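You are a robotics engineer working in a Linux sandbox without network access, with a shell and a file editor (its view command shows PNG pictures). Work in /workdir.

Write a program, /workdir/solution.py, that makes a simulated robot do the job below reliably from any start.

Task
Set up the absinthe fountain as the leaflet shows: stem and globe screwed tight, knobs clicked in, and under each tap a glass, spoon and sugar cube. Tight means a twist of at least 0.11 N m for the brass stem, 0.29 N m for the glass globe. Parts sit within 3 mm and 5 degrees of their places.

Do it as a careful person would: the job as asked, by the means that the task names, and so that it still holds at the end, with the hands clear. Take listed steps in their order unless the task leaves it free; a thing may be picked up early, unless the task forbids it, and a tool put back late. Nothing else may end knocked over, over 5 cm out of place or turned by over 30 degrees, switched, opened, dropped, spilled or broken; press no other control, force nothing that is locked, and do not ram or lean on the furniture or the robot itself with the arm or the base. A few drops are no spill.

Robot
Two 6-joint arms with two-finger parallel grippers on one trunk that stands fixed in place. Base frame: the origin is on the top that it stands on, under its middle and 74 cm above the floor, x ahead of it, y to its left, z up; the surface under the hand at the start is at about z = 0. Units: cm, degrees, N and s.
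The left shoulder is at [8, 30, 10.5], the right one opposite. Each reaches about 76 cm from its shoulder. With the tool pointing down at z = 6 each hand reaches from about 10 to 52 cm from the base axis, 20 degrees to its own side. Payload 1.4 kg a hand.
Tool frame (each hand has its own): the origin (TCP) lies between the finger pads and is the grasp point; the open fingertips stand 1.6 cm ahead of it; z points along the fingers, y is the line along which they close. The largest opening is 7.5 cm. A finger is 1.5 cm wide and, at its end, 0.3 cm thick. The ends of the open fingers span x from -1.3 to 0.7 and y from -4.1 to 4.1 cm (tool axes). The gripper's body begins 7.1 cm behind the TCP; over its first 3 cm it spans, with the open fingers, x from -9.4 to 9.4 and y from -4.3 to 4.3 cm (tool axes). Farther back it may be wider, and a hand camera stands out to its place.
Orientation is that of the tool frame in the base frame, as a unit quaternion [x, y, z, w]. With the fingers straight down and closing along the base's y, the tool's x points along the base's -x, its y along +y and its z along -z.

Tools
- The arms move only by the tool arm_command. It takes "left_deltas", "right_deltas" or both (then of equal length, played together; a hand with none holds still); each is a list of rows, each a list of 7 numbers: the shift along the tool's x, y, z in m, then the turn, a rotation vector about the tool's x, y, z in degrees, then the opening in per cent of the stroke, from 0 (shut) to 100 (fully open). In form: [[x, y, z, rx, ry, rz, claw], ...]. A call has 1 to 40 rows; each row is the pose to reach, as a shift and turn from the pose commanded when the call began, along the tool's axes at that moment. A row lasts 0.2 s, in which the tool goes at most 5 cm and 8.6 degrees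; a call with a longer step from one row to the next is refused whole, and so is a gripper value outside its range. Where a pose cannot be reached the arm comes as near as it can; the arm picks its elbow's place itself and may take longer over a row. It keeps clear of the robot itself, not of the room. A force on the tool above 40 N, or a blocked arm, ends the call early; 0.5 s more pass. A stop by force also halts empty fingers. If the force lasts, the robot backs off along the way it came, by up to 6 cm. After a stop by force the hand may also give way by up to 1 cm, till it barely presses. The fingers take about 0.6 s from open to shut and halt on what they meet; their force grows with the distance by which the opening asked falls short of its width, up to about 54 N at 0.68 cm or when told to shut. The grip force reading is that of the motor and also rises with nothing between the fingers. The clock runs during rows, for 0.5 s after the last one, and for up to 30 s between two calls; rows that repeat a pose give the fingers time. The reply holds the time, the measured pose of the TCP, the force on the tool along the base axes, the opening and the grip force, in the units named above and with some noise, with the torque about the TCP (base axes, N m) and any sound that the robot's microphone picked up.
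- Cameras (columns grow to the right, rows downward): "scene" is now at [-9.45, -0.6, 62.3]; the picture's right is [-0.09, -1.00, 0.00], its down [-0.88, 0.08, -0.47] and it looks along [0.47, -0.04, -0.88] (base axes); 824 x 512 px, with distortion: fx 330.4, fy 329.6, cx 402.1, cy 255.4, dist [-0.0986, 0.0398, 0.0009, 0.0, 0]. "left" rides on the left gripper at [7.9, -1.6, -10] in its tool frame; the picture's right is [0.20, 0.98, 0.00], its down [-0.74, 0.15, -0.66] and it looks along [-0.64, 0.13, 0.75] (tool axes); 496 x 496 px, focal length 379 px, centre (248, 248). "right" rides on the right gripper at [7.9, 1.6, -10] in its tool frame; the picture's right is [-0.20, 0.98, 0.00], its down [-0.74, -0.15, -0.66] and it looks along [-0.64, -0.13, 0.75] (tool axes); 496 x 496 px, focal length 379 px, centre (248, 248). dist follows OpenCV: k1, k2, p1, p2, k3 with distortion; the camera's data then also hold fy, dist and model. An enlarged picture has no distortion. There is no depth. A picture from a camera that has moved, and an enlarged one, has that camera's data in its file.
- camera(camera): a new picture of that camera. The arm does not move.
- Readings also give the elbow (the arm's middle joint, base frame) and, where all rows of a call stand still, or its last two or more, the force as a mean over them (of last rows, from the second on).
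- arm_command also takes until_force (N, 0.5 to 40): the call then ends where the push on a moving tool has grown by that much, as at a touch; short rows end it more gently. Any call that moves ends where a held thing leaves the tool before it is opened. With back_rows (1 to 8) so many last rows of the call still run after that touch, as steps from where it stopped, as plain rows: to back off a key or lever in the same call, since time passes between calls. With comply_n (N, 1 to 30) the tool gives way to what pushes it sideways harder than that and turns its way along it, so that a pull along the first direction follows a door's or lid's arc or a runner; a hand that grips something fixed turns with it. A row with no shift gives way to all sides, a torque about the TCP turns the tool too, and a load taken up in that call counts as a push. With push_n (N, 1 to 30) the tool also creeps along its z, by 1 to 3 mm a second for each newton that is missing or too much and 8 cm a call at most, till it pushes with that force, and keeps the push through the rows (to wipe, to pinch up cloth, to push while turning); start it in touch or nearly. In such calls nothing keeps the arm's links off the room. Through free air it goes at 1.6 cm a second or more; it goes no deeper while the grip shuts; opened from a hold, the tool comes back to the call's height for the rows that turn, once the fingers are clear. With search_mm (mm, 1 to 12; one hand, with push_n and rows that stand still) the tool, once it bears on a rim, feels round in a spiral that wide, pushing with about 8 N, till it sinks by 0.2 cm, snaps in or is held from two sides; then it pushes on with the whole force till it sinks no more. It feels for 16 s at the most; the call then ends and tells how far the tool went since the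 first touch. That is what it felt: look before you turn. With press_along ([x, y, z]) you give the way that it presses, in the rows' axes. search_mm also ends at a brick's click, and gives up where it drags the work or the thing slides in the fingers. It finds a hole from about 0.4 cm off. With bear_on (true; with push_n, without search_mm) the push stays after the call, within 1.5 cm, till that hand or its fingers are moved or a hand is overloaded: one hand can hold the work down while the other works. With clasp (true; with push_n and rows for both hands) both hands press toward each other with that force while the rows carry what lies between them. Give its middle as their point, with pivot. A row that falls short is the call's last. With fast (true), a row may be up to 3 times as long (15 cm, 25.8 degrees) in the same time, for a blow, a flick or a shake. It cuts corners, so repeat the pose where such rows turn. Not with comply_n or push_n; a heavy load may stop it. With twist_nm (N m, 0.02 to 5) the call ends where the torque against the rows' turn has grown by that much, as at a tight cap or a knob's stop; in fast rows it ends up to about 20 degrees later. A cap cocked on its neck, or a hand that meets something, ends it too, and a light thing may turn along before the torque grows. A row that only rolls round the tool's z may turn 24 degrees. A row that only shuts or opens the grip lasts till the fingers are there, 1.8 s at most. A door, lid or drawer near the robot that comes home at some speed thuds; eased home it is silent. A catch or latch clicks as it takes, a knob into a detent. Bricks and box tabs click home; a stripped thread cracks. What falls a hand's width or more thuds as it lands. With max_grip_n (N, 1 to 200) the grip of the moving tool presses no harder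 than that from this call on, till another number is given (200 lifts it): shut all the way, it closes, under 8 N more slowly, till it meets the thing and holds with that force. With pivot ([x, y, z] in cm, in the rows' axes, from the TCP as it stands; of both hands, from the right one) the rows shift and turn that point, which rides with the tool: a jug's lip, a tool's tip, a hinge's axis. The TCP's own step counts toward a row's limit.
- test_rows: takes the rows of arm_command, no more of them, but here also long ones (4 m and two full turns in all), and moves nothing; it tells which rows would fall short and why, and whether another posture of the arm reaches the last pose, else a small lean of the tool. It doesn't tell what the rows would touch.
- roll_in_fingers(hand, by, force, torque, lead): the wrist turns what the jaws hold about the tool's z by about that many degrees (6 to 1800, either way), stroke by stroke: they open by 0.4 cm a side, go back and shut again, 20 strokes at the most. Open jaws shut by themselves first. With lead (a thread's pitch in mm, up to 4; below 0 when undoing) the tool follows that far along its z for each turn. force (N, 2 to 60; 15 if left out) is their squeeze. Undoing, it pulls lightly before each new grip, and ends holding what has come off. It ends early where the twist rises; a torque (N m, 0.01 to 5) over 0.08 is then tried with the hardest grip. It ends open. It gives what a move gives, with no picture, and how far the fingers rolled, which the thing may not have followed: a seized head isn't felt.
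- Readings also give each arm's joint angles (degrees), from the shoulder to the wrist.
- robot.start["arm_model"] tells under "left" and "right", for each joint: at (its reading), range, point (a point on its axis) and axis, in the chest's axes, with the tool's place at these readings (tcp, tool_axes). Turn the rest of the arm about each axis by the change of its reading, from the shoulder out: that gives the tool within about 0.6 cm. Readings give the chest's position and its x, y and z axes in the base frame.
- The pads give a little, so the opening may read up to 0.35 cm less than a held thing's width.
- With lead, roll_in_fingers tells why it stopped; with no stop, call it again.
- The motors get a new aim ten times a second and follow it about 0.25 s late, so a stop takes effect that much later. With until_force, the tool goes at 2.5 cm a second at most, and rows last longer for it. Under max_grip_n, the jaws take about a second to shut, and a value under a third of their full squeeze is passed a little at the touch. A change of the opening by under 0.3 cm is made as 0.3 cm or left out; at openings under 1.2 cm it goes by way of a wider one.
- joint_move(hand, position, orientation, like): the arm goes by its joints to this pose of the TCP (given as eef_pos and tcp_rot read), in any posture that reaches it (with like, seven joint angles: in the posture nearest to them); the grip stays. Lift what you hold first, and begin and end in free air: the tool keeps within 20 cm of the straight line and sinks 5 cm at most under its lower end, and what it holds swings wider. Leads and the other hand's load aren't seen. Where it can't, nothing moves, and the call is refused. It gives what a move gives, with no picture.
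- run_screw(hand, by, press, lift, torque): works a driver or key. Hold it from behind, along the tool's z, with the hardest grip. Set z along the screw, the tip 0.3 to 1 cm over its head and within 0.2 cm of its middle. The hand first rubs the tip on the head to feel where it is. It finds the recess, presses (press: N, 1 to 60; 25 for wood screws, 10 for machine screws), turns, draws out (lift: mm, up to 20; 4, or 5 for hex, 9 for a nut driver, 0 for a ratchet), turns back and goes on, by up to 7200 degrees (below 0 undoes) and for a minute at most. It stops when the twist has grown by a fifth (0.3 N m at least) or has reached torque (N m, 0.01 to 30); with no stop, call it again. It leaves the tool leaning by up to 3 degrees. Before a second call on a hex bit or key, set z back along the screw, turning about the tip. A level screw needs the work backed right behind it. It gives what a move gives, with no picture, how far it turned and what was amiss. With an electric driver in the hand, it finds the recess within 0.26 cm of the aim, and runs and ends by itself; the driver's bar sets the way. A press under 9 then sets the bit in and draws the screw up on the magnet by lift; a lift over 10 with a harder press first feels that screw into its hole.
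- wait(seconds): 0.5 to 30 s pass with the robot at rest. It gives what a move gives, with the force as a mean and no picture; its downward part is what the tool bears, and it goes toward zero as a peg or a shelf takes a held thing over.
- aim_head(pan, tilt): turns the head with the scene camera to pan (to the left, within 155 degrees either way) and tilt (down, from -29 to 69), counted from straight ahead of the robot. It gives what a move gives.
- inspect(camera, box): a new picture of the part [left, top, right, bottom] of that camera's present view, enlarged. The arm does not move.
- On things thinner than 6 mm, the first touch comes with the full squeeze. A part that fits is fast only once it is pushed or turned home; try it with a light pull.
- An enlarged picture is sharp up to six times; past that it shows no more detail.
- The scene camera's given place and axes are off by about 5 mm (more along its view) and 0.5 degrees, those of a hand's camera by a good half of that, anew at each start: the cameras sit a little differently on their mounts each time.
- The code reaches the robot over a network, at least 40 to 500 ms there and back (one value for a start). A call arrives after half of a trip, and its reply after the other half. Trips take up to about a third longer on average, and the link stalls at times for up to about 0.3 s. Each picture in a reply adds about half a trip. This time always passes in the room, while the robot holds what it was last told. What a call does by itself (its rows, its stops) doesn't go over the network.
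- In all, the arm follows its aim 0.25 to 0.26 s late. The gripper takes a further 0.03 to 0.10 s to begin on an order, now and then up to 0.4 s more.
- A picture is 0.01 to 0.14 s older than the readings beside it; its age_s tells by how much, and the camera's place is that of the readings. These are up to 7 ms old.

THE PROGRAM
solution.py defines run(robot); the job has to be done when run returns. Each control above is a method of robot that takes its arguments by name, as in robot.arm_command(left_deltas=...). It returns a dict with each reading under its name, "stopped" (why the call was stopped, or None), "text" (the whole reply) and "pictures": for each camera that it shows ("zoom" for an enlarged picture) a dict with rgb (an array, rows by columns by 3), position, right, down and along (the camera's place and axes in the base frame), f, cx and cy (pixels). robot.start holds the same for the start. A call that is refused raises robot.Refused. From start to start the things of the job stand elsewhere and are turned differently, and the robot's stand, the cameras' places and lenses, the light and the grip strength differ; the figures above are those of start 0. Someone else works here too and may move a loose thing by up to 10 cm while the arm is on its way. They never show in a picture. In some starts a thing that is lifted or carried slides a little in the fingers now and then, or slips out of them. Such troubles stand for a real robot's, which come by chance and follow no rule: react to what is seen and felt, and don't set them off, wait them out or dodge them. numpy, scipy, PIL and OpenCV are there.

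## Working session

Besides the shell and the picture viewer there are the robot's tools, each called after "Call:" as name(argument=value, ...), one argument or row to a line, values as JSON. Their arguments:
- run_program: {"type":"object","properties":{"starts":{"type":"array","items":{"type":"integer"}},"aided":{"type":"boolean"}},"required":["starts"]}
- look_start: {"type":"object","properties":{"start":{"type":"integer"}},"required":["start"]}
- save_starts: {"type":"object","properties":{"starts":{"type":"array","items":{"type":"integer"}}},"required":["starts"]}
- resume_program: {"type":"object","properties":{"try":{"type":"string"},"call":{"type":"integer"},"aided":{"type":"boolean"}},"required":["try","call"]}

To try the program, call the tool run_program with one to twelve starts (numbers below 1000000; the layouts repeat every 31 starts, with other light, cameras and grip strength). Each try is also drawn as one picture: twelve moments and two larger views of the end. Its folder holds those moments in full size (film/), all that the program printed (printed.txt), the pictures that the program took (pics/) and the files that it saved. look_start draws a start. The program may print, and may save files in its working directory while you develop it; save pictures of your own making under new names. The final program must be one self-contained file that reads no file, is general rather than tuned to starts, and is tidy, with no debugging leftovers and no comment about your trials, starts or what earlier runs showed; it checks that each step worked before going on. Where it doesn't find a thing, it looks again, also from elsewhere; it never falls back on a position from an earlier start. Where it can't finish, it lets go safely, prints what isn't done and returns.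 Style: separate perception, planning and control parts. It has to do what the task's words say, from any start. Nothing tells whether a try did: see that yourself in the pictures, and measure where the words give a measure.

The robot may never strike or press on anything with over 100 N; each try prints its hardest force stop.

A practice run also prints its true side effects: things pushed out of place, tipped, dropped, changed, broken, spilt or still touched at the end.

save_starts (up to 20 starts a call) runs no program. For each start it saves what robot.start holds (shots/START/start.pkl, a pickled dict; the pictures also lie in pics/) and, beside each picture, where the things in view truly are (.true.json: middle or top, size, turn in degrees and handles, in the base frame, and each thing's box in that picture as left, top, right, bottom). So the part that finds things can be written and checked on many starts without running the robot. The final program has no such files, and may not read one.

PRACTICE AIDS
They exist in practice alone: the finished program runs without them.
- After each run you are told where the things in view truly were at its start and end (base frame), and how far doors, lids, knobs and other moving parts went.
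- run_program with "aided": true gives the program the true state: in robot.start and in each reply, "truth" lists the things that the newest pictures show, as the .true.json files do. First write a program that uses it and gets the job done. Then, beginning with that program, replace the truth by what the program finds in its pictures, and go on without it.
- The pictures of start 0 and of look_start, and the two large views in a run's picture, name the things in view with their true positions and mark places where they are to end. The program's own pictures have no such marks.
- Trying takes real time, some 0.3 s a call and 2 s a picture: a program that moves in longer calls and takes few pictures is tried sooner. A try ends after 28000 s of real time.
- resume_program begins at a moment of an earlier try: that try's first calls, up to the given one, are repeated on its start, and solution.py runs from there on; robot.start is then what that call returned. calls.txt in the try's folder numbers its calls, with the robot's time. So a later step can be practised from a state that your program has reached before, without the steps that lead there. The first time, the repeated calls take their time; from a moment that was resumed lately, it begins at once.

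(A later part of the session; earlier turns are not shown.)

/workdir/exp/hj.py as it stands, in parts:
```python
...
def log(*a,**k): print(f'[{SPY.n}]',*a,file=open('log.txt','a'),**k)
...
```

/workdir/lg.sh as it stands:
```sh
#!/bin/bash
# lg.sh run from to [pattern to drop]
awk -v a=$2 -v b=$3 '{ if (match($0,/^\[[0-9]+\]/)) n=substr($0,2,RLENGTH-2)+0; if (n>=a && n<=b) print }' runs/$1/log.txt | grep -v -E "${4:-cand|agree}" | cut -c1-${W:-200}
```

```bash
cd /workdir && cat src/47_grasps.py
```

```text
# ------------------------------------------------------------------------------------------------
# Planning: grasps and stops
# ------------------------------------------------------------------------------------------------

LENS = (7.9, 0, -10)   # about where a hand's camera is, in the tool frame
LIFT = 2.0   # a thing is lifted and lowered by this much straight up


class Grip:
    """A family of grasps on one kind of thing: tool poses in the thing's frame.

    A spot is a point of the thing and how far ahead of the grasp point it lies. Tilts count from
    fingers that point down the thing's axis. Each row of `poses` is one grasp, repeated for all the
    thing's like turns. The open hand comes and goes by `back`. A grip that is not `firm` only
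    serves to move a thing about on the table. In a `flat` one the pads square the thing up.
    """

    def __init__(self, kind, width, force, spots, tilts, best_tilt, ways=(np.eye(4),), spare=0.9, back=3.5,
                 firm=True, flat=False):
        self.width, self.force, self.opening = width, force, min(OPENING, width + 2 * spare)
        self.back, self.firm, self.flat = back, firm, flat
        shut, opened = finger_balls(width), np.vstack([finger_balls(self.opening), hand_balls(1)])
        poses, costs = [], []
        for (rank, (spot, depth)), tilt, way in itertools.product(enumerate(spots), tilts, ways):
            pose = shift(*spot) @ way @ rot_y(180 - tilt) @ shift(0, 0, -depth)
            gaps = [(SHAPES[kind].distance(apply(pose, b[:, :3])) - b[:, 3]).min() for b in (shut, opened)]
            if (gaps[0] > -0.1 or not firm) and gaps[1] > 0.2:
                hidden = hidden_by([Thing("fingers", Frame(pose), fingers_shape(width))], SHAPES[kind].skin,
                                   apply(pose, LENS)).mean()
                poses.append(TURNS[kind] @ pose)
                costs.append(min(abs(tilt - best_tilt) / 30, 1.5) + 0.5 * rank + 3 * hidden + 4 * (not firm))
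        self.poses, self.costs = np.array(poses), np.array(costs)


def on_axis(*spots):
    return [((0, 0, height), depth) for height, depth in spots]


SIDEWAYS = (54, 62, 70, 78, 86, 98, 112, 126, -72, -84, -96, -110, -124)
GRIPS = {
    "stem": [Grip("stem", 2.44, 50, on_axis((6.8, 0.55), (8.8, 0.55)), SIDEWAYS, 64, back=4.5)],
    "glass": [Grip("glass", 5.8, 18, on_axis((9.0, 0)), (-15, 0, 12, 24, 36, 48, 60, 74, 88, -88), 20, back=4.5)],
    "spoon": [Grip("spoon", 1.0, 25, [((0, -6.9, 0.1), 0.8)], (-36, -24, -12, 0, 12, 24, 33, 42), 10,
                   rot_z([90, 270]), 0.8, 2.5)],
    "cube": [Grip("cube", 1.6, 10, on_axis((1.05, 1.1), (1.15, 1.25)), (-15, 0, 12, 24, 34, 44, 52, 60, 68), 5,
                  spare=0.55, back=2.5, flat=True)],
    "crossarm": [Grip("crossarm", 3.3, 40, on_axis((1.9, 0.3), (2.5, 1.1)), (10, 24, 34, 43, 50), 35,
                      rot_z(range(0, 180, 15)))],
    "knob": [Grip("knob", 1.76, 50, on_axis((2.7, 1.05), (2.7, 1.28)), SIDEWAYS, 62, spare=0.7, back=3),
             Grip("knob", 1.9, 20, on_axis((2.7, 1.28)), (75, 100, 128), 90, rot_x([-30, 30, 150, 210]), 1.0, 3, False),
             Grip("knob", 3.6, 20, on_axis((1.8, 1.28)), (75, 100, 128), 90, rot_x([-90, 90]), 0.7, 3, False)],
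    "globe": [Grip("globe", 5.4, 40, on_axis((10.5, 0.5)), (15, 40, 50, 60, 70, 80, 90, -90), 62, back=4.5)],
    "lid": [Grip("lid", 1.56, 35, on_axis((3.15, 0.95), (3.3, 1.2)), (0, 20, 40, 48, 52, 56), 50, back=2.5)],
}
TWISTS = {
    "stem": Grip("stem", 2.44, 50, on_axis((6.8, 0.3), (8.8, 0.3)), (36, 44, 52, 60, 70, 80), 55, back=4),
    "globe": Grip("globe", 5.4, 40, on_axis((10.5, 0.3)), (40, 48, 56, 64, 72, 80), 60, back=4),
}
HOVER = 0.5
PUSH = Grip("knob", 0, 30, on_axis((KNOB_HEIGHT + HOVER, 1.6)), range(-28, 44, 4), 0, spare=0, back=2.5)


def pose_costs(space, grip, tools, lift, caution=0):
    """What it costs to take or leave a thing with the tool at these poses; infinite where it can't.

    A caution of 1 widens the margins, and one of -1 narrows them.
    """
    shape, tools, least_room = tools.shape[:-2], tools.reshape(-1, 4, 4), 2.5 + 2 * caution
    stages = [(0, 0, grip.opening, 0.08), (0, lift, grip.width, 0.5), (grip.back, 0, grip.opening, 0.5),
              (grip.back / 2, 0, grip.opening, 0.2), (0, lift / 2, grip.width, 0.2)]
    balls = np.vstack([finger_balls(grip.opening)[:8], hand_balls(space.arm.side)[[0, 3, -1]]])
    alive = np.flatnonzero((tools[:, 2, :3] @ balls[:, :3].T + tools[:, 2, 3:] > balls[:, 3] - 0.1).all(1))
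    costs = np.zeros(len(tools))
    for check in (False, True):
        for back, up, width, needed in stages if check else stages[:3]:
            q = space.arm.solve(shift(0, 0, up) @ tools[alive] @ shift(0, 0, -back))
            room = np.minimum(joint_room(q), 81 - np.abs(q[:, 4]))
            alive, q, room = alive[room > least_room], q[room > least_room], room[room > least_room]
            if check and len(alive):
                gaps = space.clearance(q, width)
                spare = np.maximum(gaps - needed - caution * (0.1 + 0.4 * needed), 0)
                costs[alive] += 2 / room + (q[:, 4] / 170) ** 2 + 0.25 * np.maximum(2 - gaps, 0) + 0.2 / (spare + 0.25)
                costs[alive] += sum(2 * np.exp(-(norm((q - bad) * EFFORT) / 7) ** 2) for bad in space.arm.mishaps)
                alive = alive[spare > 0]
    result = np.full(len(tools), np.inf)
    result[alive] = costs[alive]
    return result.reshape(shape)


class Goal:
    """Where a thing is to go: equally good poses, on the base if one is given, each with a cost.

    The thing comes straight down from `lift` above.
    """

    def __init__(self, poses, base=None, lift=LIFT, costs=0):
        self.local, self.base, self.lift = np.reshape(poses, (-1, 4, 4)), base, lift
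        self.costs = np.broadcast_to(costs, len(self.local))

    @property
    def poses(self):
        return self.local if self.base is None else self.base.pose @ self.local

    @property
    def pose(self):
        return self.poses[0]

    def only(self, index):
        return Goal(self.local[index], self.base, self.lift)


Hold = collections.namedtuple("Hold", "arm grip grasp")
Route = collections.namedtuple("Route", "cost hold first_stop")


def cheapest_chain(first, last, holding, links, detour):
    """The cheapest run of holds that changes at up to three stops: its cost, first hold and stops."""
    reached, trail, best = first, [], (np.inf, None, [])
    for _ in range(3):
        arrivals = reached + links
        departures = (arrivals.min(1) + detour)[:, None] + links + holding
        trail.append((arrivals.argmin(1), departures.argmin(0)))
        reached = departures.min(0)
        if (reached + last).min() < best[0]:
            hold, halts = (reached + last).argmin(), []
            for came_with, halted_at in reversed(trail):
                halts.insert(0, halted_at[hold])
                hold = came_with[halts[0]]
            best = (reached + last).min(), hold, halts
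    return best


class Planner:
    """Finds how a thing gets to its goal: with which arm and grasp, and by which stops on the table."""

    def __init__(self, arms, things, eye):
        self.arms, self.things, self.eye = arms, things, eye
        self.spots, self.table = np.zeros((0, 2)), np.zeros((0, 2))
        self.fences, self.caution = [UNSEEN], 0

    def mark_out(self):
        """Takes the table to lie between the parts seen so far, and keeps the arms from going far beyond them."""
        self.spots = np.vstack([self.spots] + [t.corners()[:, :2] for t in self.things if t.kind in PARTS | FLOORS])
        sides = ConvexHull(self.spots).equations
        grid = np.array(list(itertools.product(np.arange(14, 52, 4.0), np.arange(*REACH[:, 1], 4.0))))
        self.table = grid[(grid @ sides[:, :2].T + sides[:, 2]).max(1) < 1]
        right, left = self.spots[:, 1].min(), self.spots[:, 1].max()
        known = [right, left] + [thing.position[1] for thing in self.things if thing.kind in BULK]
        self.fences = [fence((REACH[1, 0], 200), (-200, 200)), fence((-200, -28), (-200, 200)),
                       fence((-200, 200), (-200, min(right - 30, -62))), fence((-200, 200), (max(left + 30, 62), 200)),
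                       flank((-200, min(known) - 10)), flank((max(known) + 10, 200))]

    def imagine(self, gone=(), added=(), caution=None):
        """A planner for the table as it will be without some things and with others."""
        planner = copy.copy(self)
        planner.things = [thing for thing in self.things if thing not in gone] + list(added)
        planner.caution = self.caution if caution is None else caution
        return planner

    def space(self, arm, without=None, other_parked=True):
        """The arm's free space. What rides on a thing is left out with it."""
        other = self.arms[arm is self.arms[0]]
        things = [thing for thing in self.things if not (without and thing.frame.rides_on(without.frame))]
        things += [Thing(thing.kind, thing.frame, BULK[thing.kind]) for thing in things if thing.kind in BULK]
        return Space(arm, things + self.fences + (other.parked_body() if other_parked else other.body()))

    def viewpoints(self, arm, point, thing=None):
        """Postures in which a hand's camera looks down at a point, on a thing or not, the handiest first."""
        random, count = np.random.default_rng(0), 8000
        tools = (rot_z(random.uniform(-180, 180, count)) @ rot_y(random.uniform(130, 205, count))
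                 @ rot_z(random.normal(0, 20, count)))
        sight = tools[:, :3, :3] @ arm.mount[:3, :3] @ unit([0, -0.33, 1])
        reach = random.uniform(24, 55, count)
        eyes = point - reach[:, None] * sight
        tools[:, :3, 3] = eyes - tools[:, :3, :3] @ arm.mount[:3, 3]
        q = arm.solve(tools)
        blockers = [other for other in self.things if other is not thing and thing] + [a.pedestal for a in self.arms]
        good = (joint_room(q) > 6) & (sight[:, 2] < -0.3) & ~hidden_by(blockers, eyes, point)
        q, gaps = q[good], self.space(arm).clearance(q[good], OPENING)
        costs = reach[good] + 20 * sight[good, 2] - 6 * gaps
        return q[gaps > 2][np.argsort(costs[gaps > 2])[:60]]

    def vantage(self, point, thing=None):
        """The arm that best looks at a point, and its viewpoints."""
        options = {arm: self.viewpoints(arm, point, thing)[:30] for arm in self.arms}
        arm = max(options, key=lambda arm: len(options[arm]) - 0.2 * norm(arm.foot[:3, 3] - point))
        return arm, options[arm]

    def landmark(self, arm):
        """The thing by which an arm is best calibrated, the base before all, and viewpoints on it."""
        things = [thing for kind in ("base", "crossarm", "stem", "glass", "spoon", "lid", "globe")
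                  for thing in self.things if thing.kind == kind and not any(a.held is thing for a in self.arms)]
        options = [(thing, self.viewpoints(arm, thing.middle)) for thing in things]
        return max(options, key=lambda option: min(len(option[1]), 20))

    def goal_costs(self, space, grip, goal, grasps, in_hand=False):
        """The cost of each grasp (rows) at each of a goal's poses (columns)."""
        tools = goal.poses @ grasps[:, None]
        costs = pose_costs(space, grip, tools, goal.lift, -1 if in_hand else self.caution) + goal.costs
        good = np.isfinite(costs)
        if good.any() and goal.base:
            costs[good] += 1.5 * space.shades(space.arm.solve(tools[good]), goal.pose[:3, 3], self.eye)
        return costs if grip.firm or not goal.base else costs + np.inf

    def stops(self, thing, goal):
        """Poses in which a thing could be set down on the way, the handiest first, and their costs.

        A held thing can also go back to where it was taken from.
        """
        others = [other for other in self.things if other is not thing]
        if thing.kind == "spoon":
            poses = [glass.pose @ rot_z(yaw) @ shift(0, 0, GLASS_HEIGHT) for glass in others
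                     if glass.kind == "glass" and lean(glass.pose) < 5 for yaw in range(0, 360, 20)]
            others, margin = [other for other in others if other.kind != "glass"], 0.8
        else:
            attitudes = RESTS[thing.kind][:1]
            attitudes += [rest for rest in RESTS[thing.kind][1:] if abs(lean(rest) - lean(thing.pose)) < 20]
            turned = [rot_z(yaw) @ attitude for attitude in attitudes
                      for yaw in range(0, 360 // len(TURNS[thing.kind]) if lean(attitude) < 1 else 360, 30)]
            poses = shift(*self.table.T, 0)[:, None] @ np.array(turned)
            others, margin = others + [POLE] + [arm.pedestal for arm in self.arms], 2.5
        poses = np.reshape(poses, (-1, 4, 4))
        outline = thing.shape.skin[::len(thing.shape.skin) // 30 + 1]
        poses = poses[distances(others, apply(poses, outline), np.zeros(len(outline)), -FAR) > margin]
        costs = 5 + 0.02 * (norm(poses[:, :3, 3] - thing.position) + norm(poses[:, :3, 3] - goal.pose[:3, 3]))
        order = np.argsort(costs + np.random.default_rng(0).exponential(1.5, len(costs)))
        sources = np.reshape([arm.source for arm in self.arms if arm.held is thing], (-1, 4, 4))
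        return np.vstack([sources, poses[order]]), np.append([6] * len(sources), costs[order])

    def route(self, thing, goal, by_stops=True):
        """The best way to the goal from the table or from the hand that holds the thing, or None."""
        spaces = {arm: self.space(arm, thing) for arm in self.arms}
        held = next((Hold(arm, arm.grip, inverse(thing.frame.pose)) for arm in self.arms if arm.held is thing), None)
        families = [(arm, grip, grip.poses[:, 0], False) for arm in self.arms for grip in GRIPS[thing.kind]]
        holding = np.concatenate([grip.costs for _, grip, *_ in families])
        holds, first = [], []
        for arm, grip, *_ in families:
            costs = pose_costs(spaces[arm], grip, thing.pose @ grip.poses, LIFT, self.caution) + (np.inf if held else 0)
            holds += [Hold(arm, grip, row[turn]) for row, turn in zip(grip.poses, costs.argmin(1))]
            first += list(costs.min(1) + grip.costs)
        if held:
            families.append((held.arm, held.grip, held.grasp[None], True))
            holds, first, holding = holds + [held], first + [0], np.append(holding, np.inf)

        def leaving(where):
            return np.concatenate([self.goal_costs(spaces[arm], grip, where, grasps, in_hand)
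                                   for arm, grip, grasps, in_hand in families])

        first, last = np.array(first), leaving(goal).min(1)
        if np.isfinite(first + last).any():
            return Route((first + last).min(), holds[(first + last).argmin()], goal)
        if not by_stops or np.isinf(first).all() or np.isinf(last).all():
            return None
        (stops, detours), turns = self.stops(thing, goal), TURNS[thing.kind]
        links, cost = np.zeros((0, len(holds))), np.inf
        while len(links) < min(len(stops), 600):
            costs = leaving(Goal(stops[len(links):len(links) + 40, None] @ turns))
            links = np.vstack([links, costs.reshape(len(holds), -1, len(turns)).min(2).T])
            cost, hold, halts = cheapest_chain(first, last, holding, links, detours[:len(links)])
            if np.isfinite(cost) and len(links) >= 120 * len(halts) - 40:
                break
        return Route(cost, holds[hold], Goal(stops[halts[0]] @ turns)) if np.isfinite(cost) else None

    def hold(self, thing, grip):
        """The handiest hold on a thing that is to stay about where it is, and its cost."""
        best = np.inf, None
        for arm in self.arms:
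            costs = pose_costs(self.space(arm, thing), grip, thing.pose @ grip.poses, 0.7) + grip.costs[:, None]
            if costs.min() < best[0]:
                best = costs.min(), Hold(arm, grip, grip.poses.reshape(-1, 4, 4)[costs.argmin()])
        return best

    def staging(self, thing, goal, present):
        """Poses on the table, free now as well, from which a thing will get to its goal in one go."""
        both = self.imagine(added=[other for other in present.things if other not in self.things])
        others = self.imagine([thing])
        handy = (pose for pose in both.stops(thing, goal)[0][:300]
                 if others.route(Thing(thing.kind, Frame(pose)), goal, False))
        return np.array(list(itertools.islice(handy, 20)))

    def stroke(self, thing):
        """The best hold to turn an upright part clockwise, or None, and by how many degrees at a time."""
        grip, best = TWISTS[thing.kind], (np.inf, None, 0)
        for arm in self.arms:
            costs = pose_costs(self.space(arm, thing), grip, thing.pose @ grip.poses, 0.4)
            worst = np.maximum.accumulate([np.roll(costs, steps, 1) for steps in range(11)])[3:]
            total = worst + grip.costs[:, None] + 30 / np.arange(3, 11)[:, None, None]
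            steps, row, turn = np.unravel_index(total.argmin(), total.shape)
            if total.min() < best[0]:
                best = total.min(), Hold(arm, grip, grip.poses[row, turn]), 10 * (steps + 3)
        return best[1:]

    def push(self, knob):
        """The hold in which pushing a knob strains the wrist least, or None. Fingertips on top serve best."""
        best = np.inf, None
        for arm, grip in itertools.product(self.arms, (PUSH, GRIPS["knob"][0])):
            grasps = grip.poses.reshape(-1, 4, 4)
            costs = pose_costs(self.space(arm, None if grip is PUSH else knob), grip, knob.pose @ grasps, 0.5)
            q = arm.solve(knob.pose @ grasps)
            costs += np.abs(arm.pressing(q, knob.position, 10) - q).max(1) + 5 * (grip is not PUSH)
            if costs.min() < best[0]:
                best = costs.min(), Hold(arm, grip, grasps[costs.argmin()])
        return best[1]
```

```bash
cd /workdir && W=200 ./lg.sh 050_start6 700 790 'cand|agree|revise (stem|glass|knob|crossarm|globe|lid)|ease|fit ' | head -120
```

```text
[712] let_go right
[716]     revise spoon 0.73 seen 0.84 MOVED 0.08,0.0 est-true [-0.07  0.    0.05]
[716]     revise spoon 0.77 seen 0.71 MOVED 0.09,0.2 est-true [-0.06  0.11  0.01]
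[716]     revise cube 0.64 seen 0.87 MOVED 0.09,0.1 est-true [ 0.05  0.06 -0.02]
[716]     revise cube 0.62 seen 1.00 MOVED 0.10,0.2 est-true [-0.02  0.18 -0.03]
[716] examine spoon
[716] close_views spoon[31.1  7.8 12.4] 
[716] park left
[722]     revise spoon 0.66 seen 1.63 MOVED 0.01,0.0 est-true [-0.1  -0.1   0.03]
[722]   -> False [0.29 0.78] [0.14 0.1  0.03]0.0t0
[722]
        REVIEW
        stem [ 0.02 -0.    0.02]0.2 TRUE [0.   0.   0.05]t0
        glass [-0.01  0.05 -0.  ]0.2 TRUE [ 0.07  0.02 -0.05]t0
        glass [ 0.01 -0.04  0.  ]0.3 TRUE [ 0.02 -0.01 -0.05]t0
        spoon! [0.01 0.28 0.07]0.8 TRUE [0.14 0.1  0.03]0.0t0
        spoon [0.02 0.06 0.04]0.2 TRUE [-0.02  0.15  0.03]1.0t0
        cube [-0.05  0.19  0.03]0.4 TRUE [-0.03  0.11  0.03]0.0t0
        cube [0.05 0.22 0.  ]0.8 TRUE [-0.1   0.28  0.03]1.0t0
        crossarm [0.06 0.04 0.09]0.8 TRUE [ 0.1   0.01 -0.05]1.0t0
        knob [ 0.06 -0.04  0.12]0.0 TRUE [ 0.09 -0.12 -0.05]t0
        knob [0.06 0.13 0.17]0.0 TRUE [ 0.12  0.03 -0.05]t0
        globe [ 0.01 -0.01  0.11]0.1 TRUE [ 0.    0.   -0.05]t0
[722] == PLACE spoon cpu 143
[722] park right
[723] take spoon[31.1  7.8 12.3] left tilt 12 at [ 0.  -6.7  0.9] 0.60 
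[723] reach spoon[31.1  7.8 12.3] left tilt 12 at [ 0.  -6.7  0.9] 
[733]    width 0.9
[736]     revise spoon 0.71 seen 0.91  est-true [-0.18  0.08  0.29] w 0.9
[736] set_down left goal[29.   7.9 12.2]  0.10
[736] line_up left goal[29.   7.9 12.2] 0.70  0.08
[738]     revise spoon 0.72 seen 0.90  est-true [-0.12  0.02  0.21] w 0.9
[742]     revise spoon 0.69 seen 0.97  est-true [-0.1  -0.03  0.23] w 0.9
[742] lower left goal[29.   7.9 12.2] 0.10
[743] let_go left 
[747]     revise spoon 0.76 seen 1.07 MOVED 0.09,0.2 est-true [-0.03  0.01  0.05]
[747]     revise spoon 0.73 seen 0.25 MOVED 0.07,0.2 est-true [0.07 0.11 0.02]
[747]     revise cube 0.65 seen 1.42 MOVED 0.09,0.3 est-true [-0.01  0.06  0.02]
[747]     revise cube 0.00 seen 0.00 MOVED 0.01,0.0 est-true [-0.03  0.14 -0.03]
[747]
        REVIEW
        stem [ 0.02 -0.01 -0.07]0.2 TRUE [0.   0.   0.05]t0
        glass [-0.03  0.05  0.01]0.3 TRUE [ 0.07  0.02 -0.05]t0
        glass [ 0.04 -0.09  0.  ]0.2 TRUE [ 0.02 -0.01 -0.05]t0
        spoon [ 0.02 -0.1   0.03]0.2 TRUE [ 0.06 -0.21  0.03]0.0t0
        spoon [ 0.06 -0.01  0.04]0.5 TRUE [-0.02  0.15  0.03]1.0t0
        cube [-0.05 -0.19  0.04]0.6 TRUE [-0.1  -0.29  0.03]1.0t0
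        cube [0.05 0.22 0.  ]0.8 TRUE [-0.1   0.28  0.03]1.0t0
        crossarm [0.08 0.03 0.1 ]0.4 TRUE [ 0.1   0.01 -0.05]1.0t0
        knob [ 0.08 -0.02  0.1 ]0.0 TRUE [ 0.09 -0.12 -0.05]t0
        knob [0.08 0.08 0.18]0.0 TRUE [ 0.12  0.03 -0.05]t0
        globe [ 0.04 -0.    0.22]0.3 TRUE [ 0.    0.   -0.05]t0
[747] == PLACE lid cpu 151
[747] park right
[747] take lid[29.  61.   1.9] left tilt 48 at [-0.5 -0.5  3.8]
[747] reach lid[29.  61.   1.9] left tilt 48 at [-0.5 -0.5  3.8] 
[754]    width 1.47
[758] carry left goal[29.5 17.8 30. ]
[759] line_up left goal[29.5 17.8 30. ] 1.10 
[771] lower left goal[29.6 17.8 29.9] 0.10
[773] let_go left
[777]     revise spoon 0.80 seen 0.84 MOVED 0.08,0.0 est-true [0.08 0.03 0.01]
[777]     revise spoon 0.78 seen 0.71 MOVED 0.07,0.1 est-true [-0.03  0.13  0.01]
[777]     revise cube 0.56 seen 1.00 MOVED 0.00,0.0 est-true [ 0.01 -0.02  0.01]
[777]     revise cube 0.65 seen 1.00 MOVED 0.08,0.2 est-true [ 0.01  0.19 -0.02]
[777] examine stem
[777] close_views stem[29.6 17.7 11.9] 
[777] park left
[784]   -> True [0.05 0.24] [0.   0.   0.05]t0
[784]
        REVIEW
        stem [0.04 0.   0.04]0.2 TRUE [0.   0.   0.05]t0
        glass [-0.    0.03  0.01]0.3 TRUE [ 0.07  0.02 -0.05]t0
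        glass [ 0.01 -0.06 -0.  ]0.2 TRUE [ 0.02 -0.01 -0.05]t0
        spoon [-0.01 -0.11  0.06]0.2 TRUE [ 0.06 -0.21  0.03]0.0t0
        spoon [0.01 0.09 0.05]0.2 TRUE [-0.02  0.15  0.03]1.0t0
        cube [-0.12 -0.21  0.05]1.5 TRUE [-0.1  -0.29  0.03]1.0t0
        cube [0.04 0.18 0.01]0.5 TRUE [-0.1   0.28  0.03]1.0t0
        crossarm [0.07 0.02 0.1 ]0.5 TRUE [ 0.1   0.01 -0.05]1.0t0
        knob [ 0.07 -0.05  0.12]0.0 TRUE [ 0.09 -0.12 -0.05]t0
        knob [0.08 0.08 0.11]0.1 TRUE [ 0.12  0.03 -0.05]t0
        globe [ 0.06 -0.    0.11]0.4 TRUE [ 0.    0.   -0.05]t0
        lid [ 0.19 -0.05  0.1 ]0.2 TRUE [ 0.11 -0.09 -0.15]t0
[784] == PLACE None cpu 165
[784] park left
[784] park right
[786]     revise spoon 0.77 seen 0.85 MOVED 0.01,0.1 est-true [ 0.04 -0.04  0.03]
[786]     revise spoon 0.74 seen 0.73 MOVED 0.00,0.0 est-true [-0.    0.05  0.02]
[786]     revise cube 0.57 seen 1.00 MOVED 0.01,0.0 est-true [ 0.03 -0.01  0.01]
[786]     revise cube 0.61 seen 1.00 MOVED 0.01,0.0 est-true [ 0.03  0.11 -0.01]
[786]
        REVIEW
        stem [ 0.03  0.01 -0.2 ]0.2 TRUE [0.   0.   0.05]t0
        glass [-0.01 -0.01  0.01]0.3 TRUE [ 0.07  0.02 -0.05]t0
        glass [ 0.02 -0.09 -0.  ]0.2 TRUE [ 0.02 -0.01 -0.05]t0
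        spoon [-0.01 -0.15  0.06]0.2 TRUE [ 0.06 -0.21  0.03]0.0t0
        spoon [0.   0.05 0.05]0.3 TRUE [-0.02  0.15  0.03]1.0t0
        cube [-0.11 -0.22  0.05]0.9 TRUE [-0.1  -0.29  0.03]1.0t0
        cube [0.02 0.14 0.01]1.0 TRUE [-0.1   0.28  0.03]1.0t0
        crossarm [0.08 0.02 0.16]0.4 TRUE [ 0.1   0.01 -0.05]1.0t0
        knob [ 0.08 -0.04  0.2 ]0.0 TRUE [ 0.09 -0.12 -0.05]t0
        knob [0.09 0.07 0.22]0.1 TRUE [ 0.12  0.03 -0.05]t0
        globe [ 0.06 -0.    0.18]0.4 TRUE [ 0.    0.   -0.05]t0
        lid [ 0.2  -0.05  0.15]0.2 TRUE [ 0.11 -0.09 -0.15]t0
[786] park left
[786] park right
```

```bash
cd /workdir && cat > hist.sh <<'EOF'
#!/bin/bash
# hist.sh run kind : history of reviews for one kind
awk -v k="$2" '/^\[[0-9]+\]/{match($0,/^\[[0-9]+\]/); n=substr($0,2,RLENGTH-2)} /== PLACE/{pl=$4} /REVIEW/{printf "\n%s %s:", n, pl} $1~"^("k")!?$" {sub(/^ +/,""); gsub(/ +/," "); printf " | %s", $0}' runs/$1/log.txt | grep '|' | cut -c1-260
EOF
chmod +x hist.sh; ./hist.sh 050_start6 'cube|spoon'; for s in 13 14 15; do echo; ./hist.sh 050_start$s 'cube|spoon'; done
```

```text
266 spoon: | spoon [0.04 0.01 0.01]0.1 TRUE [-0.01 0.05 0.03]1.0t0
294 spoon: | spoon [-0.01 0.01 0.03]0.2 TRUE [ 0.05 -0.11 0.03]1.0t0 | spoon [ 0. -0.03 0.01]0.1 TRUE [-0.01 0.05 0.03]1.0t0
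342 cube: | spoon [0.03 0.15 0.05]0.2 TRUE [ 0.14 -0. 0.03]0.0t0 | spoon [ 0.01 -0.03 0.01]0.1 TRUE [-0.01 0.05 0.03]1.0t0 | cube! [-0.26 0.04 0.01]1.0 TRUE [-0.22 0. 0.03]1.0t0
368 cube: | spoon [0.05 0.15 0.06]0.3 TRUE [ 0.14 -0. 0.03]0.0t0 | spoon [ 0.01 -0.03 0.01]0.1 TRUE [-0.01 0.05 0.03]1.0t0 | cube [-0.05 0.05 -0. ]0.2 TRUE [-0.02 0.01 0.03]0.0t0
400 cube: | spoon [0.06 0.14 0.06]0.3 TRUE [ 0.14 -0. 0.03]0.0t0 | spoon [-0.01 -0.03 0.03]0.1 TRUE [-0.01 0.05 0.03]1.0t0 | cube [-0. -0.01 0. ]0.1 TRUE [-0.02 0.01 0.03]0.0t0 | cube [ 0.04 0.02 -0. ]1.6 TRUE [-0.09 0.18 0.03]1.0t0
462 crossarm: | spoon [0.14 0.07 0.06]0.3 TRUE [ 0.14 -0. 0.03]0.0t0 | spoon [0.07 0.01 0.04]0.2 TRUE [-0.01 0.05 0.03]1.0t0 | cube [ 0.05 -0. 0. ]0.9 TRUE [-0.02 0.01 0.03]0.0t0 | cube [0.11 0.04 0. ]0.7 TRUE [-0.09 0.18 0.03]1.0t0
523 knob: | spoon [0.07 0.13 0.06]0.4 TRUE [ 0.14 -0. 0.03]0.0t0 | spoon [-0.02 0. 0.04]0.2 TRUE [-0.01 0.05 0.03]1.0t0 | cube [-0.02 0.01 0. ]0.4 TRUE [-0.02 0.01 0.03]0.0t0 | cube [0.02 0.07 0. ]0.5 TRUE [-0.09 0.18 0.03]1.0t0
598 knob: | spoon [0.04 0.19 0.07]0.4 TRUE [ 0.14 -0. 0.03]0.0t0 | spoon [-0.03 -0.02 0.04]0.2 TRUE [-0.01 0.05 0.03]1.0t0 | cube [-0.07 0.06 0.01]0.5 TRUE [-0.02 0.01 0.03]0.0t0 | cube [-0. 0.05 0. ]1.0 TRUE [-0.09 0.18 0.03]1.0t0
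722 globe: | spoon! [0.01 0.28 0.07]0.8 TRUE [0.14 0.1 0.03]0.0t0 | spoon [0.02 0.06 0.04]0.2 TRUE [-0.02 0.15 0.03]1.0t0 | cube [-0.05 0.19 0.03]0.4 TRUE [-0.03 0.11 0.03]0.0t0 | cube [0.05 0.22 0. ]0.8 TRUE [-0.1 0.28 0.03]1.0t0
747 spoon: | spoon [ 0.02 -0.1 0.03]0.2 TRUE [ 0.06 -0.21 0.03]0.0t0 | spoon [ 0.06 -0.01 0.04]0.5 TRUE [-0.02 0.15 0.03]1.0t0 | cube [-0.05 -0.19 0.04]0.6 TRUE [-0.1 -0.29 0.03]1.0t0 | cube [0.05 0.22 0. ]0.8 TRUE [-0.1 0.28 0.03]1.0t0
784 lid: | spoon [-0.01 -0.11 0.06]0.2 TRUE [ 0.06 -0.21 0.03]0.0t0 | spoon [0.01 0.09 0.05]0.2 TRUE [-0.02 0.15 0.03]1.0t0 | cube [-0.12 -0.21 0.05]1.5 TRUE [-0.1 -0.29 0.03]1.0t0 | cube [0.04 0.18 0.01]0.5 TRUE [-0.1 0.28 0.03]1.0t0
786 None: | spoon [-0.01 -0.15 0.06]0.2 TRUE [ 0.06 -0.21 0.03]0.0t0 | spoon [0. 0.05 0.05]0.3 TRUE [-0.02 0.15 0.03]1.0t0 | cube [-0.11 -0.22 0.05]0.9 TRUE [-0.1 -0.29 0.03]1.0t0 | cube [0.02 0.14 0.01]1.0 TRUE [-0.1 0.28 0.03]1.0t0

282 spoon: | spoon [-0.04 -0.03 0.02]0.1 TRUE [-0.16 0. 0.03]0.0t0
317 spoon: | spoon [-0.02 -0.07 0.03]0.1 TRUE [-0.16 0. 0.03]0.0t0 | spoon [-0.01 0.04 0.01]0.3 TRUE [-0.16 0.04 0.03]0.0t0
339 cube: | spoon [-0.02 -0.08 0.03]0.2 TRUE [-0.16 0. 0.03]0.0t0 | spoon [-0.08 0.05 0.03]0.4 TRUE [-0.16 0.04 0.03]0.0t0 | cube [0.02 0.03 0. ]2.6 TRUE [-0.1 0.07 0.03]0.0t0
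365 cube: | spoon [-0.06 0.02 0.04]0.1 TRUE [-0.16 0. 0.03]0.0t0 | spoon [-0.05 0.03 0.03]0.7 TRUE [-0.16 0.04 0.03]0.0t0 | cube [-0.14 0.06 -0. ]1.5 TRUE [-0.2 0.03 0.03]0.0t0 | cube [0.03 0.04 0. ]2.1 TRUE [-0.1 0.07 0.03]0.0t0
416 crossarm: | spoon [-0.04 -0.03 0.04]0.2 TRUE [-0.16 0. 0.03]0.0t0 | spoon [-0.04 0.07 0.03]0.5 TRUE [-0.16 0.04 0.03]0.0t0 | cube [-0.13 -0.05 0. ]2.1 TRUE [-0.2 0.03 0.03]0.0t0 | cube [0.02 0.05 0. ]0.5 TRUE [-0.1 0.07 0.03]0.0t0
518 knob: | spoon [-0.07 0. 0.05]0.2 TRUE [-0.16 0. 0.03]0.0t0 | spoon [-0.09 0.09 0.03]0.4 TRUE [-0.16 0.04 0.03]0.0t0 | cube [-0.16 0.03 0.02]0.5 TRUE [-0.2 0.03 0.03]0.0t0 | cube [-0.02 0.1 0.01]1.0 TRUE [-0.1 0.07 0.03]0.0t0
581 knob: | spoon [-0.02 -0.05 0.05]0.1 TRUE [-0.16 0. 0.03]0.0t0 | spoon [0.02 0.01 0.03]0.5 TRUE [-0.16 0.04 0.03]0.0t0 | cube [-0.12 -0.01 0.02]0.5 TRUE [-0.2 0.03 0.03]0.0t0 | cube [0.06 0.11 0.03]1.2 TRUE [-0.1 0.07 0.03]0.0t0
742 globe: | spoon [ 0.01 -0.11 0.05]0.2 TRUE [-0.16 0. 0.03]0.0t0 | spoon [ 0.01 -0.02 0.03]0.6 TRUE [-0.16 -0.06 0.03]0.0t0 | cube [-0.08 -0.06 0.03]2.1 TRUE [-0.2 0.03 0.03]0.0t0 | cube [0. 0.01 0.03]1.6 TRUE [-0.1 -0.03 0.03]0.0t0
811 lid: | spoon [ 0.01 -0.07 0.06]0.3 TRUE [-0.16 0. 0.03]0.0t0 | spoon [ 0.03 -0.03 0.03]0.6 TRUE [-0.16 -0.06 0.03]0.0t0 | cube [-0.06 -0.04 0.03]3.1 TRUE [-0.2 0.03 0.03]0.0t0 | cube [ 0.01 -0.01 0.03]1.3 TRUE [-0.1 -0.03 0.03]0.0t0
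819 None: | spoon [-0.04 -0.09 0.06]0.2 TRUE [-0.16 0. 0.03]0.0t0 | spoon [-0.05 -0.01 0.03]1.0 TRUE [-0.16 -0.06 0.03]0.0t0 | cube [-0.13 -0.05 0.03]1.7 TRUE [-0.2 0.03 0.03]0.0t0 | cube [ 0.03 -0.03 0.03]0.8 TRUE [-0.1 -0.03 0.03]0.0t0
864 crossarm: | spoon [ 0.04 -0.13 0.07]0.2 TRUE [-0.16 0. 0.03]0.0t0 | spoon [ 0.04 -0.09 0.04]0.7 TRUE [-0.16 -0.06 0.03]0.0t0 | cube [-0.13 -0.05 0.03]1.7 TRUE [-0.2 0.03 0.03]0.0t0 | cube [-0.01 0.01 0.03]0.6 TRUE [-0.1 -0.03 0.03]0.0t0
872 None: | spoon [-0.05 -0.08 0.07]0.2 TRUE [-0.16 0. 0.03]0.0t0 | spoon [-0.06 -0. 0.04]0.7 TRUE [-0.16 -0.06 0.03]0.0t0 | cube [-0.14 -0.04 0.03]1.0 TRUE [-0.2 0.03 0.03]0.0t0 | cube [ 0.01 -0.01 0.03]0.8 TRUE [-0.1 -0.03 0.03]0.0t0

341 spoon: | spoon [-0.02 0.02 0. ]0.1 TRUE [-0.04 0.2 0.03]0.0t0
374 spoon: | spoon [ 0.14 -0.11 0.01]1.4 TRUE [-0.04 0.05 0.03]0.0t0 | spoon [0.05 0.1 0. ]0.2 TRUE [-0.04 0.2 0.03]0.0t0
403 cube: | spoon [-0.07 0.03 0.02]0.6 TRUE [-0.04 0.05 0.03]0.0t0 | spoon [0.01 0.15 0.02]0.1 TRUE [-0.04 0.2 0.03]0.0t0 | cube [-0.11 0.02 -0. ]0.0 TRUE [-0.2 0.07 0.03]-1.0t0
448 cube: | spoon [-0.08 0.05 0.03]0.4 TRUE [-0.04 0.05 0.03]0.0t0 | spoon [0.01 0.14 0.02]0.1 TRUE [-0.04 0.2 0.03]0.0t0 | cube [-0.06 -0.05 0.02]0.3 TRUE [-0. -0.07 0.03]0.0t0 | cube [-0.11 0.03 0. ]0.8 TRUE [-0.2 0.07 0.03]-1.0t0
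464 crossarm: | spoon [-0.07 0.02 0.03]0.4 TRUE [-0.04 0.05 0.03]0.0t0 | spoon [0.02 0.11 0.02]0.2 TRUE [-0.04 0.2 0.03]0.0t0 | cube [-0.02 -0.01 0.02]0.8 TRUE [-0. -0.07 0.03]0.0t0 | cube [-0.12 0. 0. ]0.6 TRUE [-0.2 0.07 0.03]-1.0t0
515 crossarm: | spoon [-0.07 0. 0.03]0.4 TRUE [-0.04 0.05 0.03]0.0t0 | spoon [0.01 0.08 0.02]0.2 TRUE [-0.04 0.2 0.03]0.0t0 | cube [-0.04 -0.05 0.02]1.8 TRUE [-0. -0.07 0.03]0.0t0 | cube [-0.13 -0.02 -0. ]0.5 TRUE [-0.2 0.07 0.03]-1.0t0
596 knob: | spoon [-0.06 0.05 0.04]0.4 TRUE [-0.04 0.05 0.03]0.0t0 | spoon [0.01 0.13 0.02]0.4 TRUE [-0.04 0.2 0.03]0.0t0 | cube [-0.01 0.01 0.02]2.0 TRUE [-0. -0.07 0.03]0.0t0 | cube [-0.1 0.01 -0. ]1.0 TRUE [-0.2 0.07 0.03]-1.0t0
672 knob: | spoon [-0.04 0.03 0.04]0.4 TRUE [-0.04 0.05 0.03]0.0t0 | spoon [0.02 0.15 0.03]0.2 TRUE [-0.04 0.2 0.03]0.0t0 | cube [0.01 0.01 0.03]0.5 TRUE [-0. -0.07 0.03]0.0t0 | cube [-0.12 0.03 -0.01]0.3 TRUE [-0.2 0.07 0.03]-1.0t0
784 globe: | spoon [-0.08 0.05 0.04]0.4 TRUE [-0.04 0.05 0.03]0.0t0 | spoon [0. 0.11 0.03]0.3 TRUE [-0.04 0.2 0.03]0.0t0 | cube [-0.03 0.01 0.03]1.3 TRUE [-0. -0.07 0.03]0.0t0 | cube [-0.07 0.02 -0.01]0.6 TRUE [-0.2 -0.03 0.03]-1.0t0
807 lid: | spoon [-0.08 0.07 0.04]0.4 TRUE [-0.04 0.05 0.03]0.0t0 | spoon [0.01 0.12 0.03]0.3 TRUE [-0.04 0.2 0.03]0.0t0 | cube [-0.04 0.04 0.03]1.6 TRUE [-0. -0.07 0.03]0.0t0 | cube [-0.12 0.02 -0.01]0.6 TRUE [-0.2 -0.03 0.03]-1.0t0
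809 None: | spoon [-0.08 0.04 0.04]0.3 TRUE [-0.04 0.05 0.03]0.0t0 | spoon [0.01 0.12 0.03]0.4 TRUE [-0.04 0.2 0.03]0.0t0 | cube [-0.04 0.03 0.03]1.9 TRUE [-0. -0.07 0.03]0.0t0 | cube [-0.12 0.02 -0.01]0.6 TRUE [-0.2 -0.03 0.03]-1.0t0

250 spoon: | spoon [ 0.1 -0.12 0. ]0.6 TRUE [-0. -0.07 0.03]0.0t0
278 spoon: | spoon [ 0.08 0. -0. ]0.6 TRUE [0.1 0.12 0.03]0.0t0 | spoon [ 0.06 -0.13 0. ]0.7 TRUE [-0. -0.18 0.03]0.0t0
308 cube: | spoon [ 0.1 0.03 -0. ]0.6 TRUE [0.1 0.12 0.03]0.0t0 | spoon [ 0.03 -0.11 0. ]0.7 TRUE [-0. -0.18 0.03]0.0t0 | cube [-0.04 -0.06 0. ]0.5 TRUE [0. 0. 0.03]0.0t0
348 cube: | spoon [ 0.08 0.07 -0.02]0.7 TRUE [0.1 0.12 0.03]0.0t0 | spoon [ 0.06 -0.09 0.02]0.5 TRUE [-0. -0.07 0.03]0.0t0 | cube [-0.07 0.06 0. ]1.8 TRUE [0. 0. 0.03]0.0t0 | cube [ 0.03 -0.07 0.01]0.3 TRUE [ 0. -0.2 0.03]-1.0t0
384 crossarm: | spoon [ 0.09 -0. -0.02]0.9 TRUE [0.1 0.12 0.03]0.0t0 | spoon [ 0.06 -0.13 0.02]0.7 TRUE [-0. -0.07 0.03]0.0t0 | cube [-0.03 -0.01 0.01]1.0 TRUE [0. 0. 0.03]0.0t0 | cube [ 0.03 -0.12 0. ]0.6 TRUE [ 0. -0.2 0.03]-1.0t0
436 knob: | spoon [ 0.1 0.01 -0.02]0.9 TRUE [0.1 0.12 0.03]0.0t0 | spoon [ 0.08 -0.1 0.02]0.7 TRUE [-0. -0.18 0.03]0.0t0 | cube [-0.02 -0.01 0.01]1.3 TRUE [0. 0. 0.03]0.0t0 | cube [ 0.05 -0.08 -0. ]0.2 TRUE [ 0. -0.2 0.03]-1.0t0
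490 knob: | spoon [ 0.07 0.02 -0.02]0.9 TRUE [0.1 0.12 0.03]0.0t0 | spoon [ 0.02 -0.11 0.02]0.8 TRUE [-0. -0.07 0.03]0.0t0 | cube [-0.04 0. 0.01]1.6 TRUE [0. 0. 0.03]0.0t0 | cube [ 0.02 -0.08 -0. ]0.5 TRUE [ 0. -0.2 0.03]-1.0t0
521 crossarm: | spoon [ 0.09 0.02 -0.02]0.9 TRUE [0.1 0.12 0.03]0.0t0 | spoon [ 0.05 -0.09 0.02]0.6 TRUE [-0. -0.07 0.03]0.0t0 | cube [-0.07 -0.03 0.01]1.5 TRUE [0. 0. 0.03]0.0t0 | cube [ 0.04 -0.11 0. ]0.3 TRUE [ 0. -0.2 0.03]-1.0t0
650 globe: | spoon [ 0.09 0. -0.02]0.9 TRUE [0.1 0.12 0.03]0.0t0 | spoon [ 0.04 -0.04 0.02]0.2 TRUE [ 0.1 -0.07 0.03]0.0t0 | cube [-0.01 -0. 0.01]1.7 TRUE [0. 0. 0.03]0.0t0 | cube [ 0.04 -0.11 0. ]0.3 TRUE [ 0. -0.2 0.03]-1.0t0
691 lid: | spoon [ 0.09 0.02 -0.02]0.9 TRUE [0.1 0.12 0.03]0.0t0 | spoon [ 0.05 -0.11 0.02]0.7 TRUE [ 0.1 -0.07 0.03]0.0t0 | cube [-0.01 0.01 0.01]1.5 TRUE [0. 0. 0.03]0.0t0 | cube [ 0.03 -0.06 0. ]0.4 TRUE [ 0. -0.2 0.03]-1.0t0
693 None: | spoon [ 0.09 0.02 -0.02]0.9 TRUE [0.1 0.12 0.03]0.0t0 | spoon [ 0.05 -0.11 0.02]0.7 TRUE [ 0.1 -0.07 0.03]0.0t0 | cube [-0.01 0.02 0.01]2.1 TRUE [0. 0. 0.03]0.0t0 | cube [ 0.03 -0.06 0. ]0.3 TRUE [ 0. -0.2 0.03]-1.0t0
```

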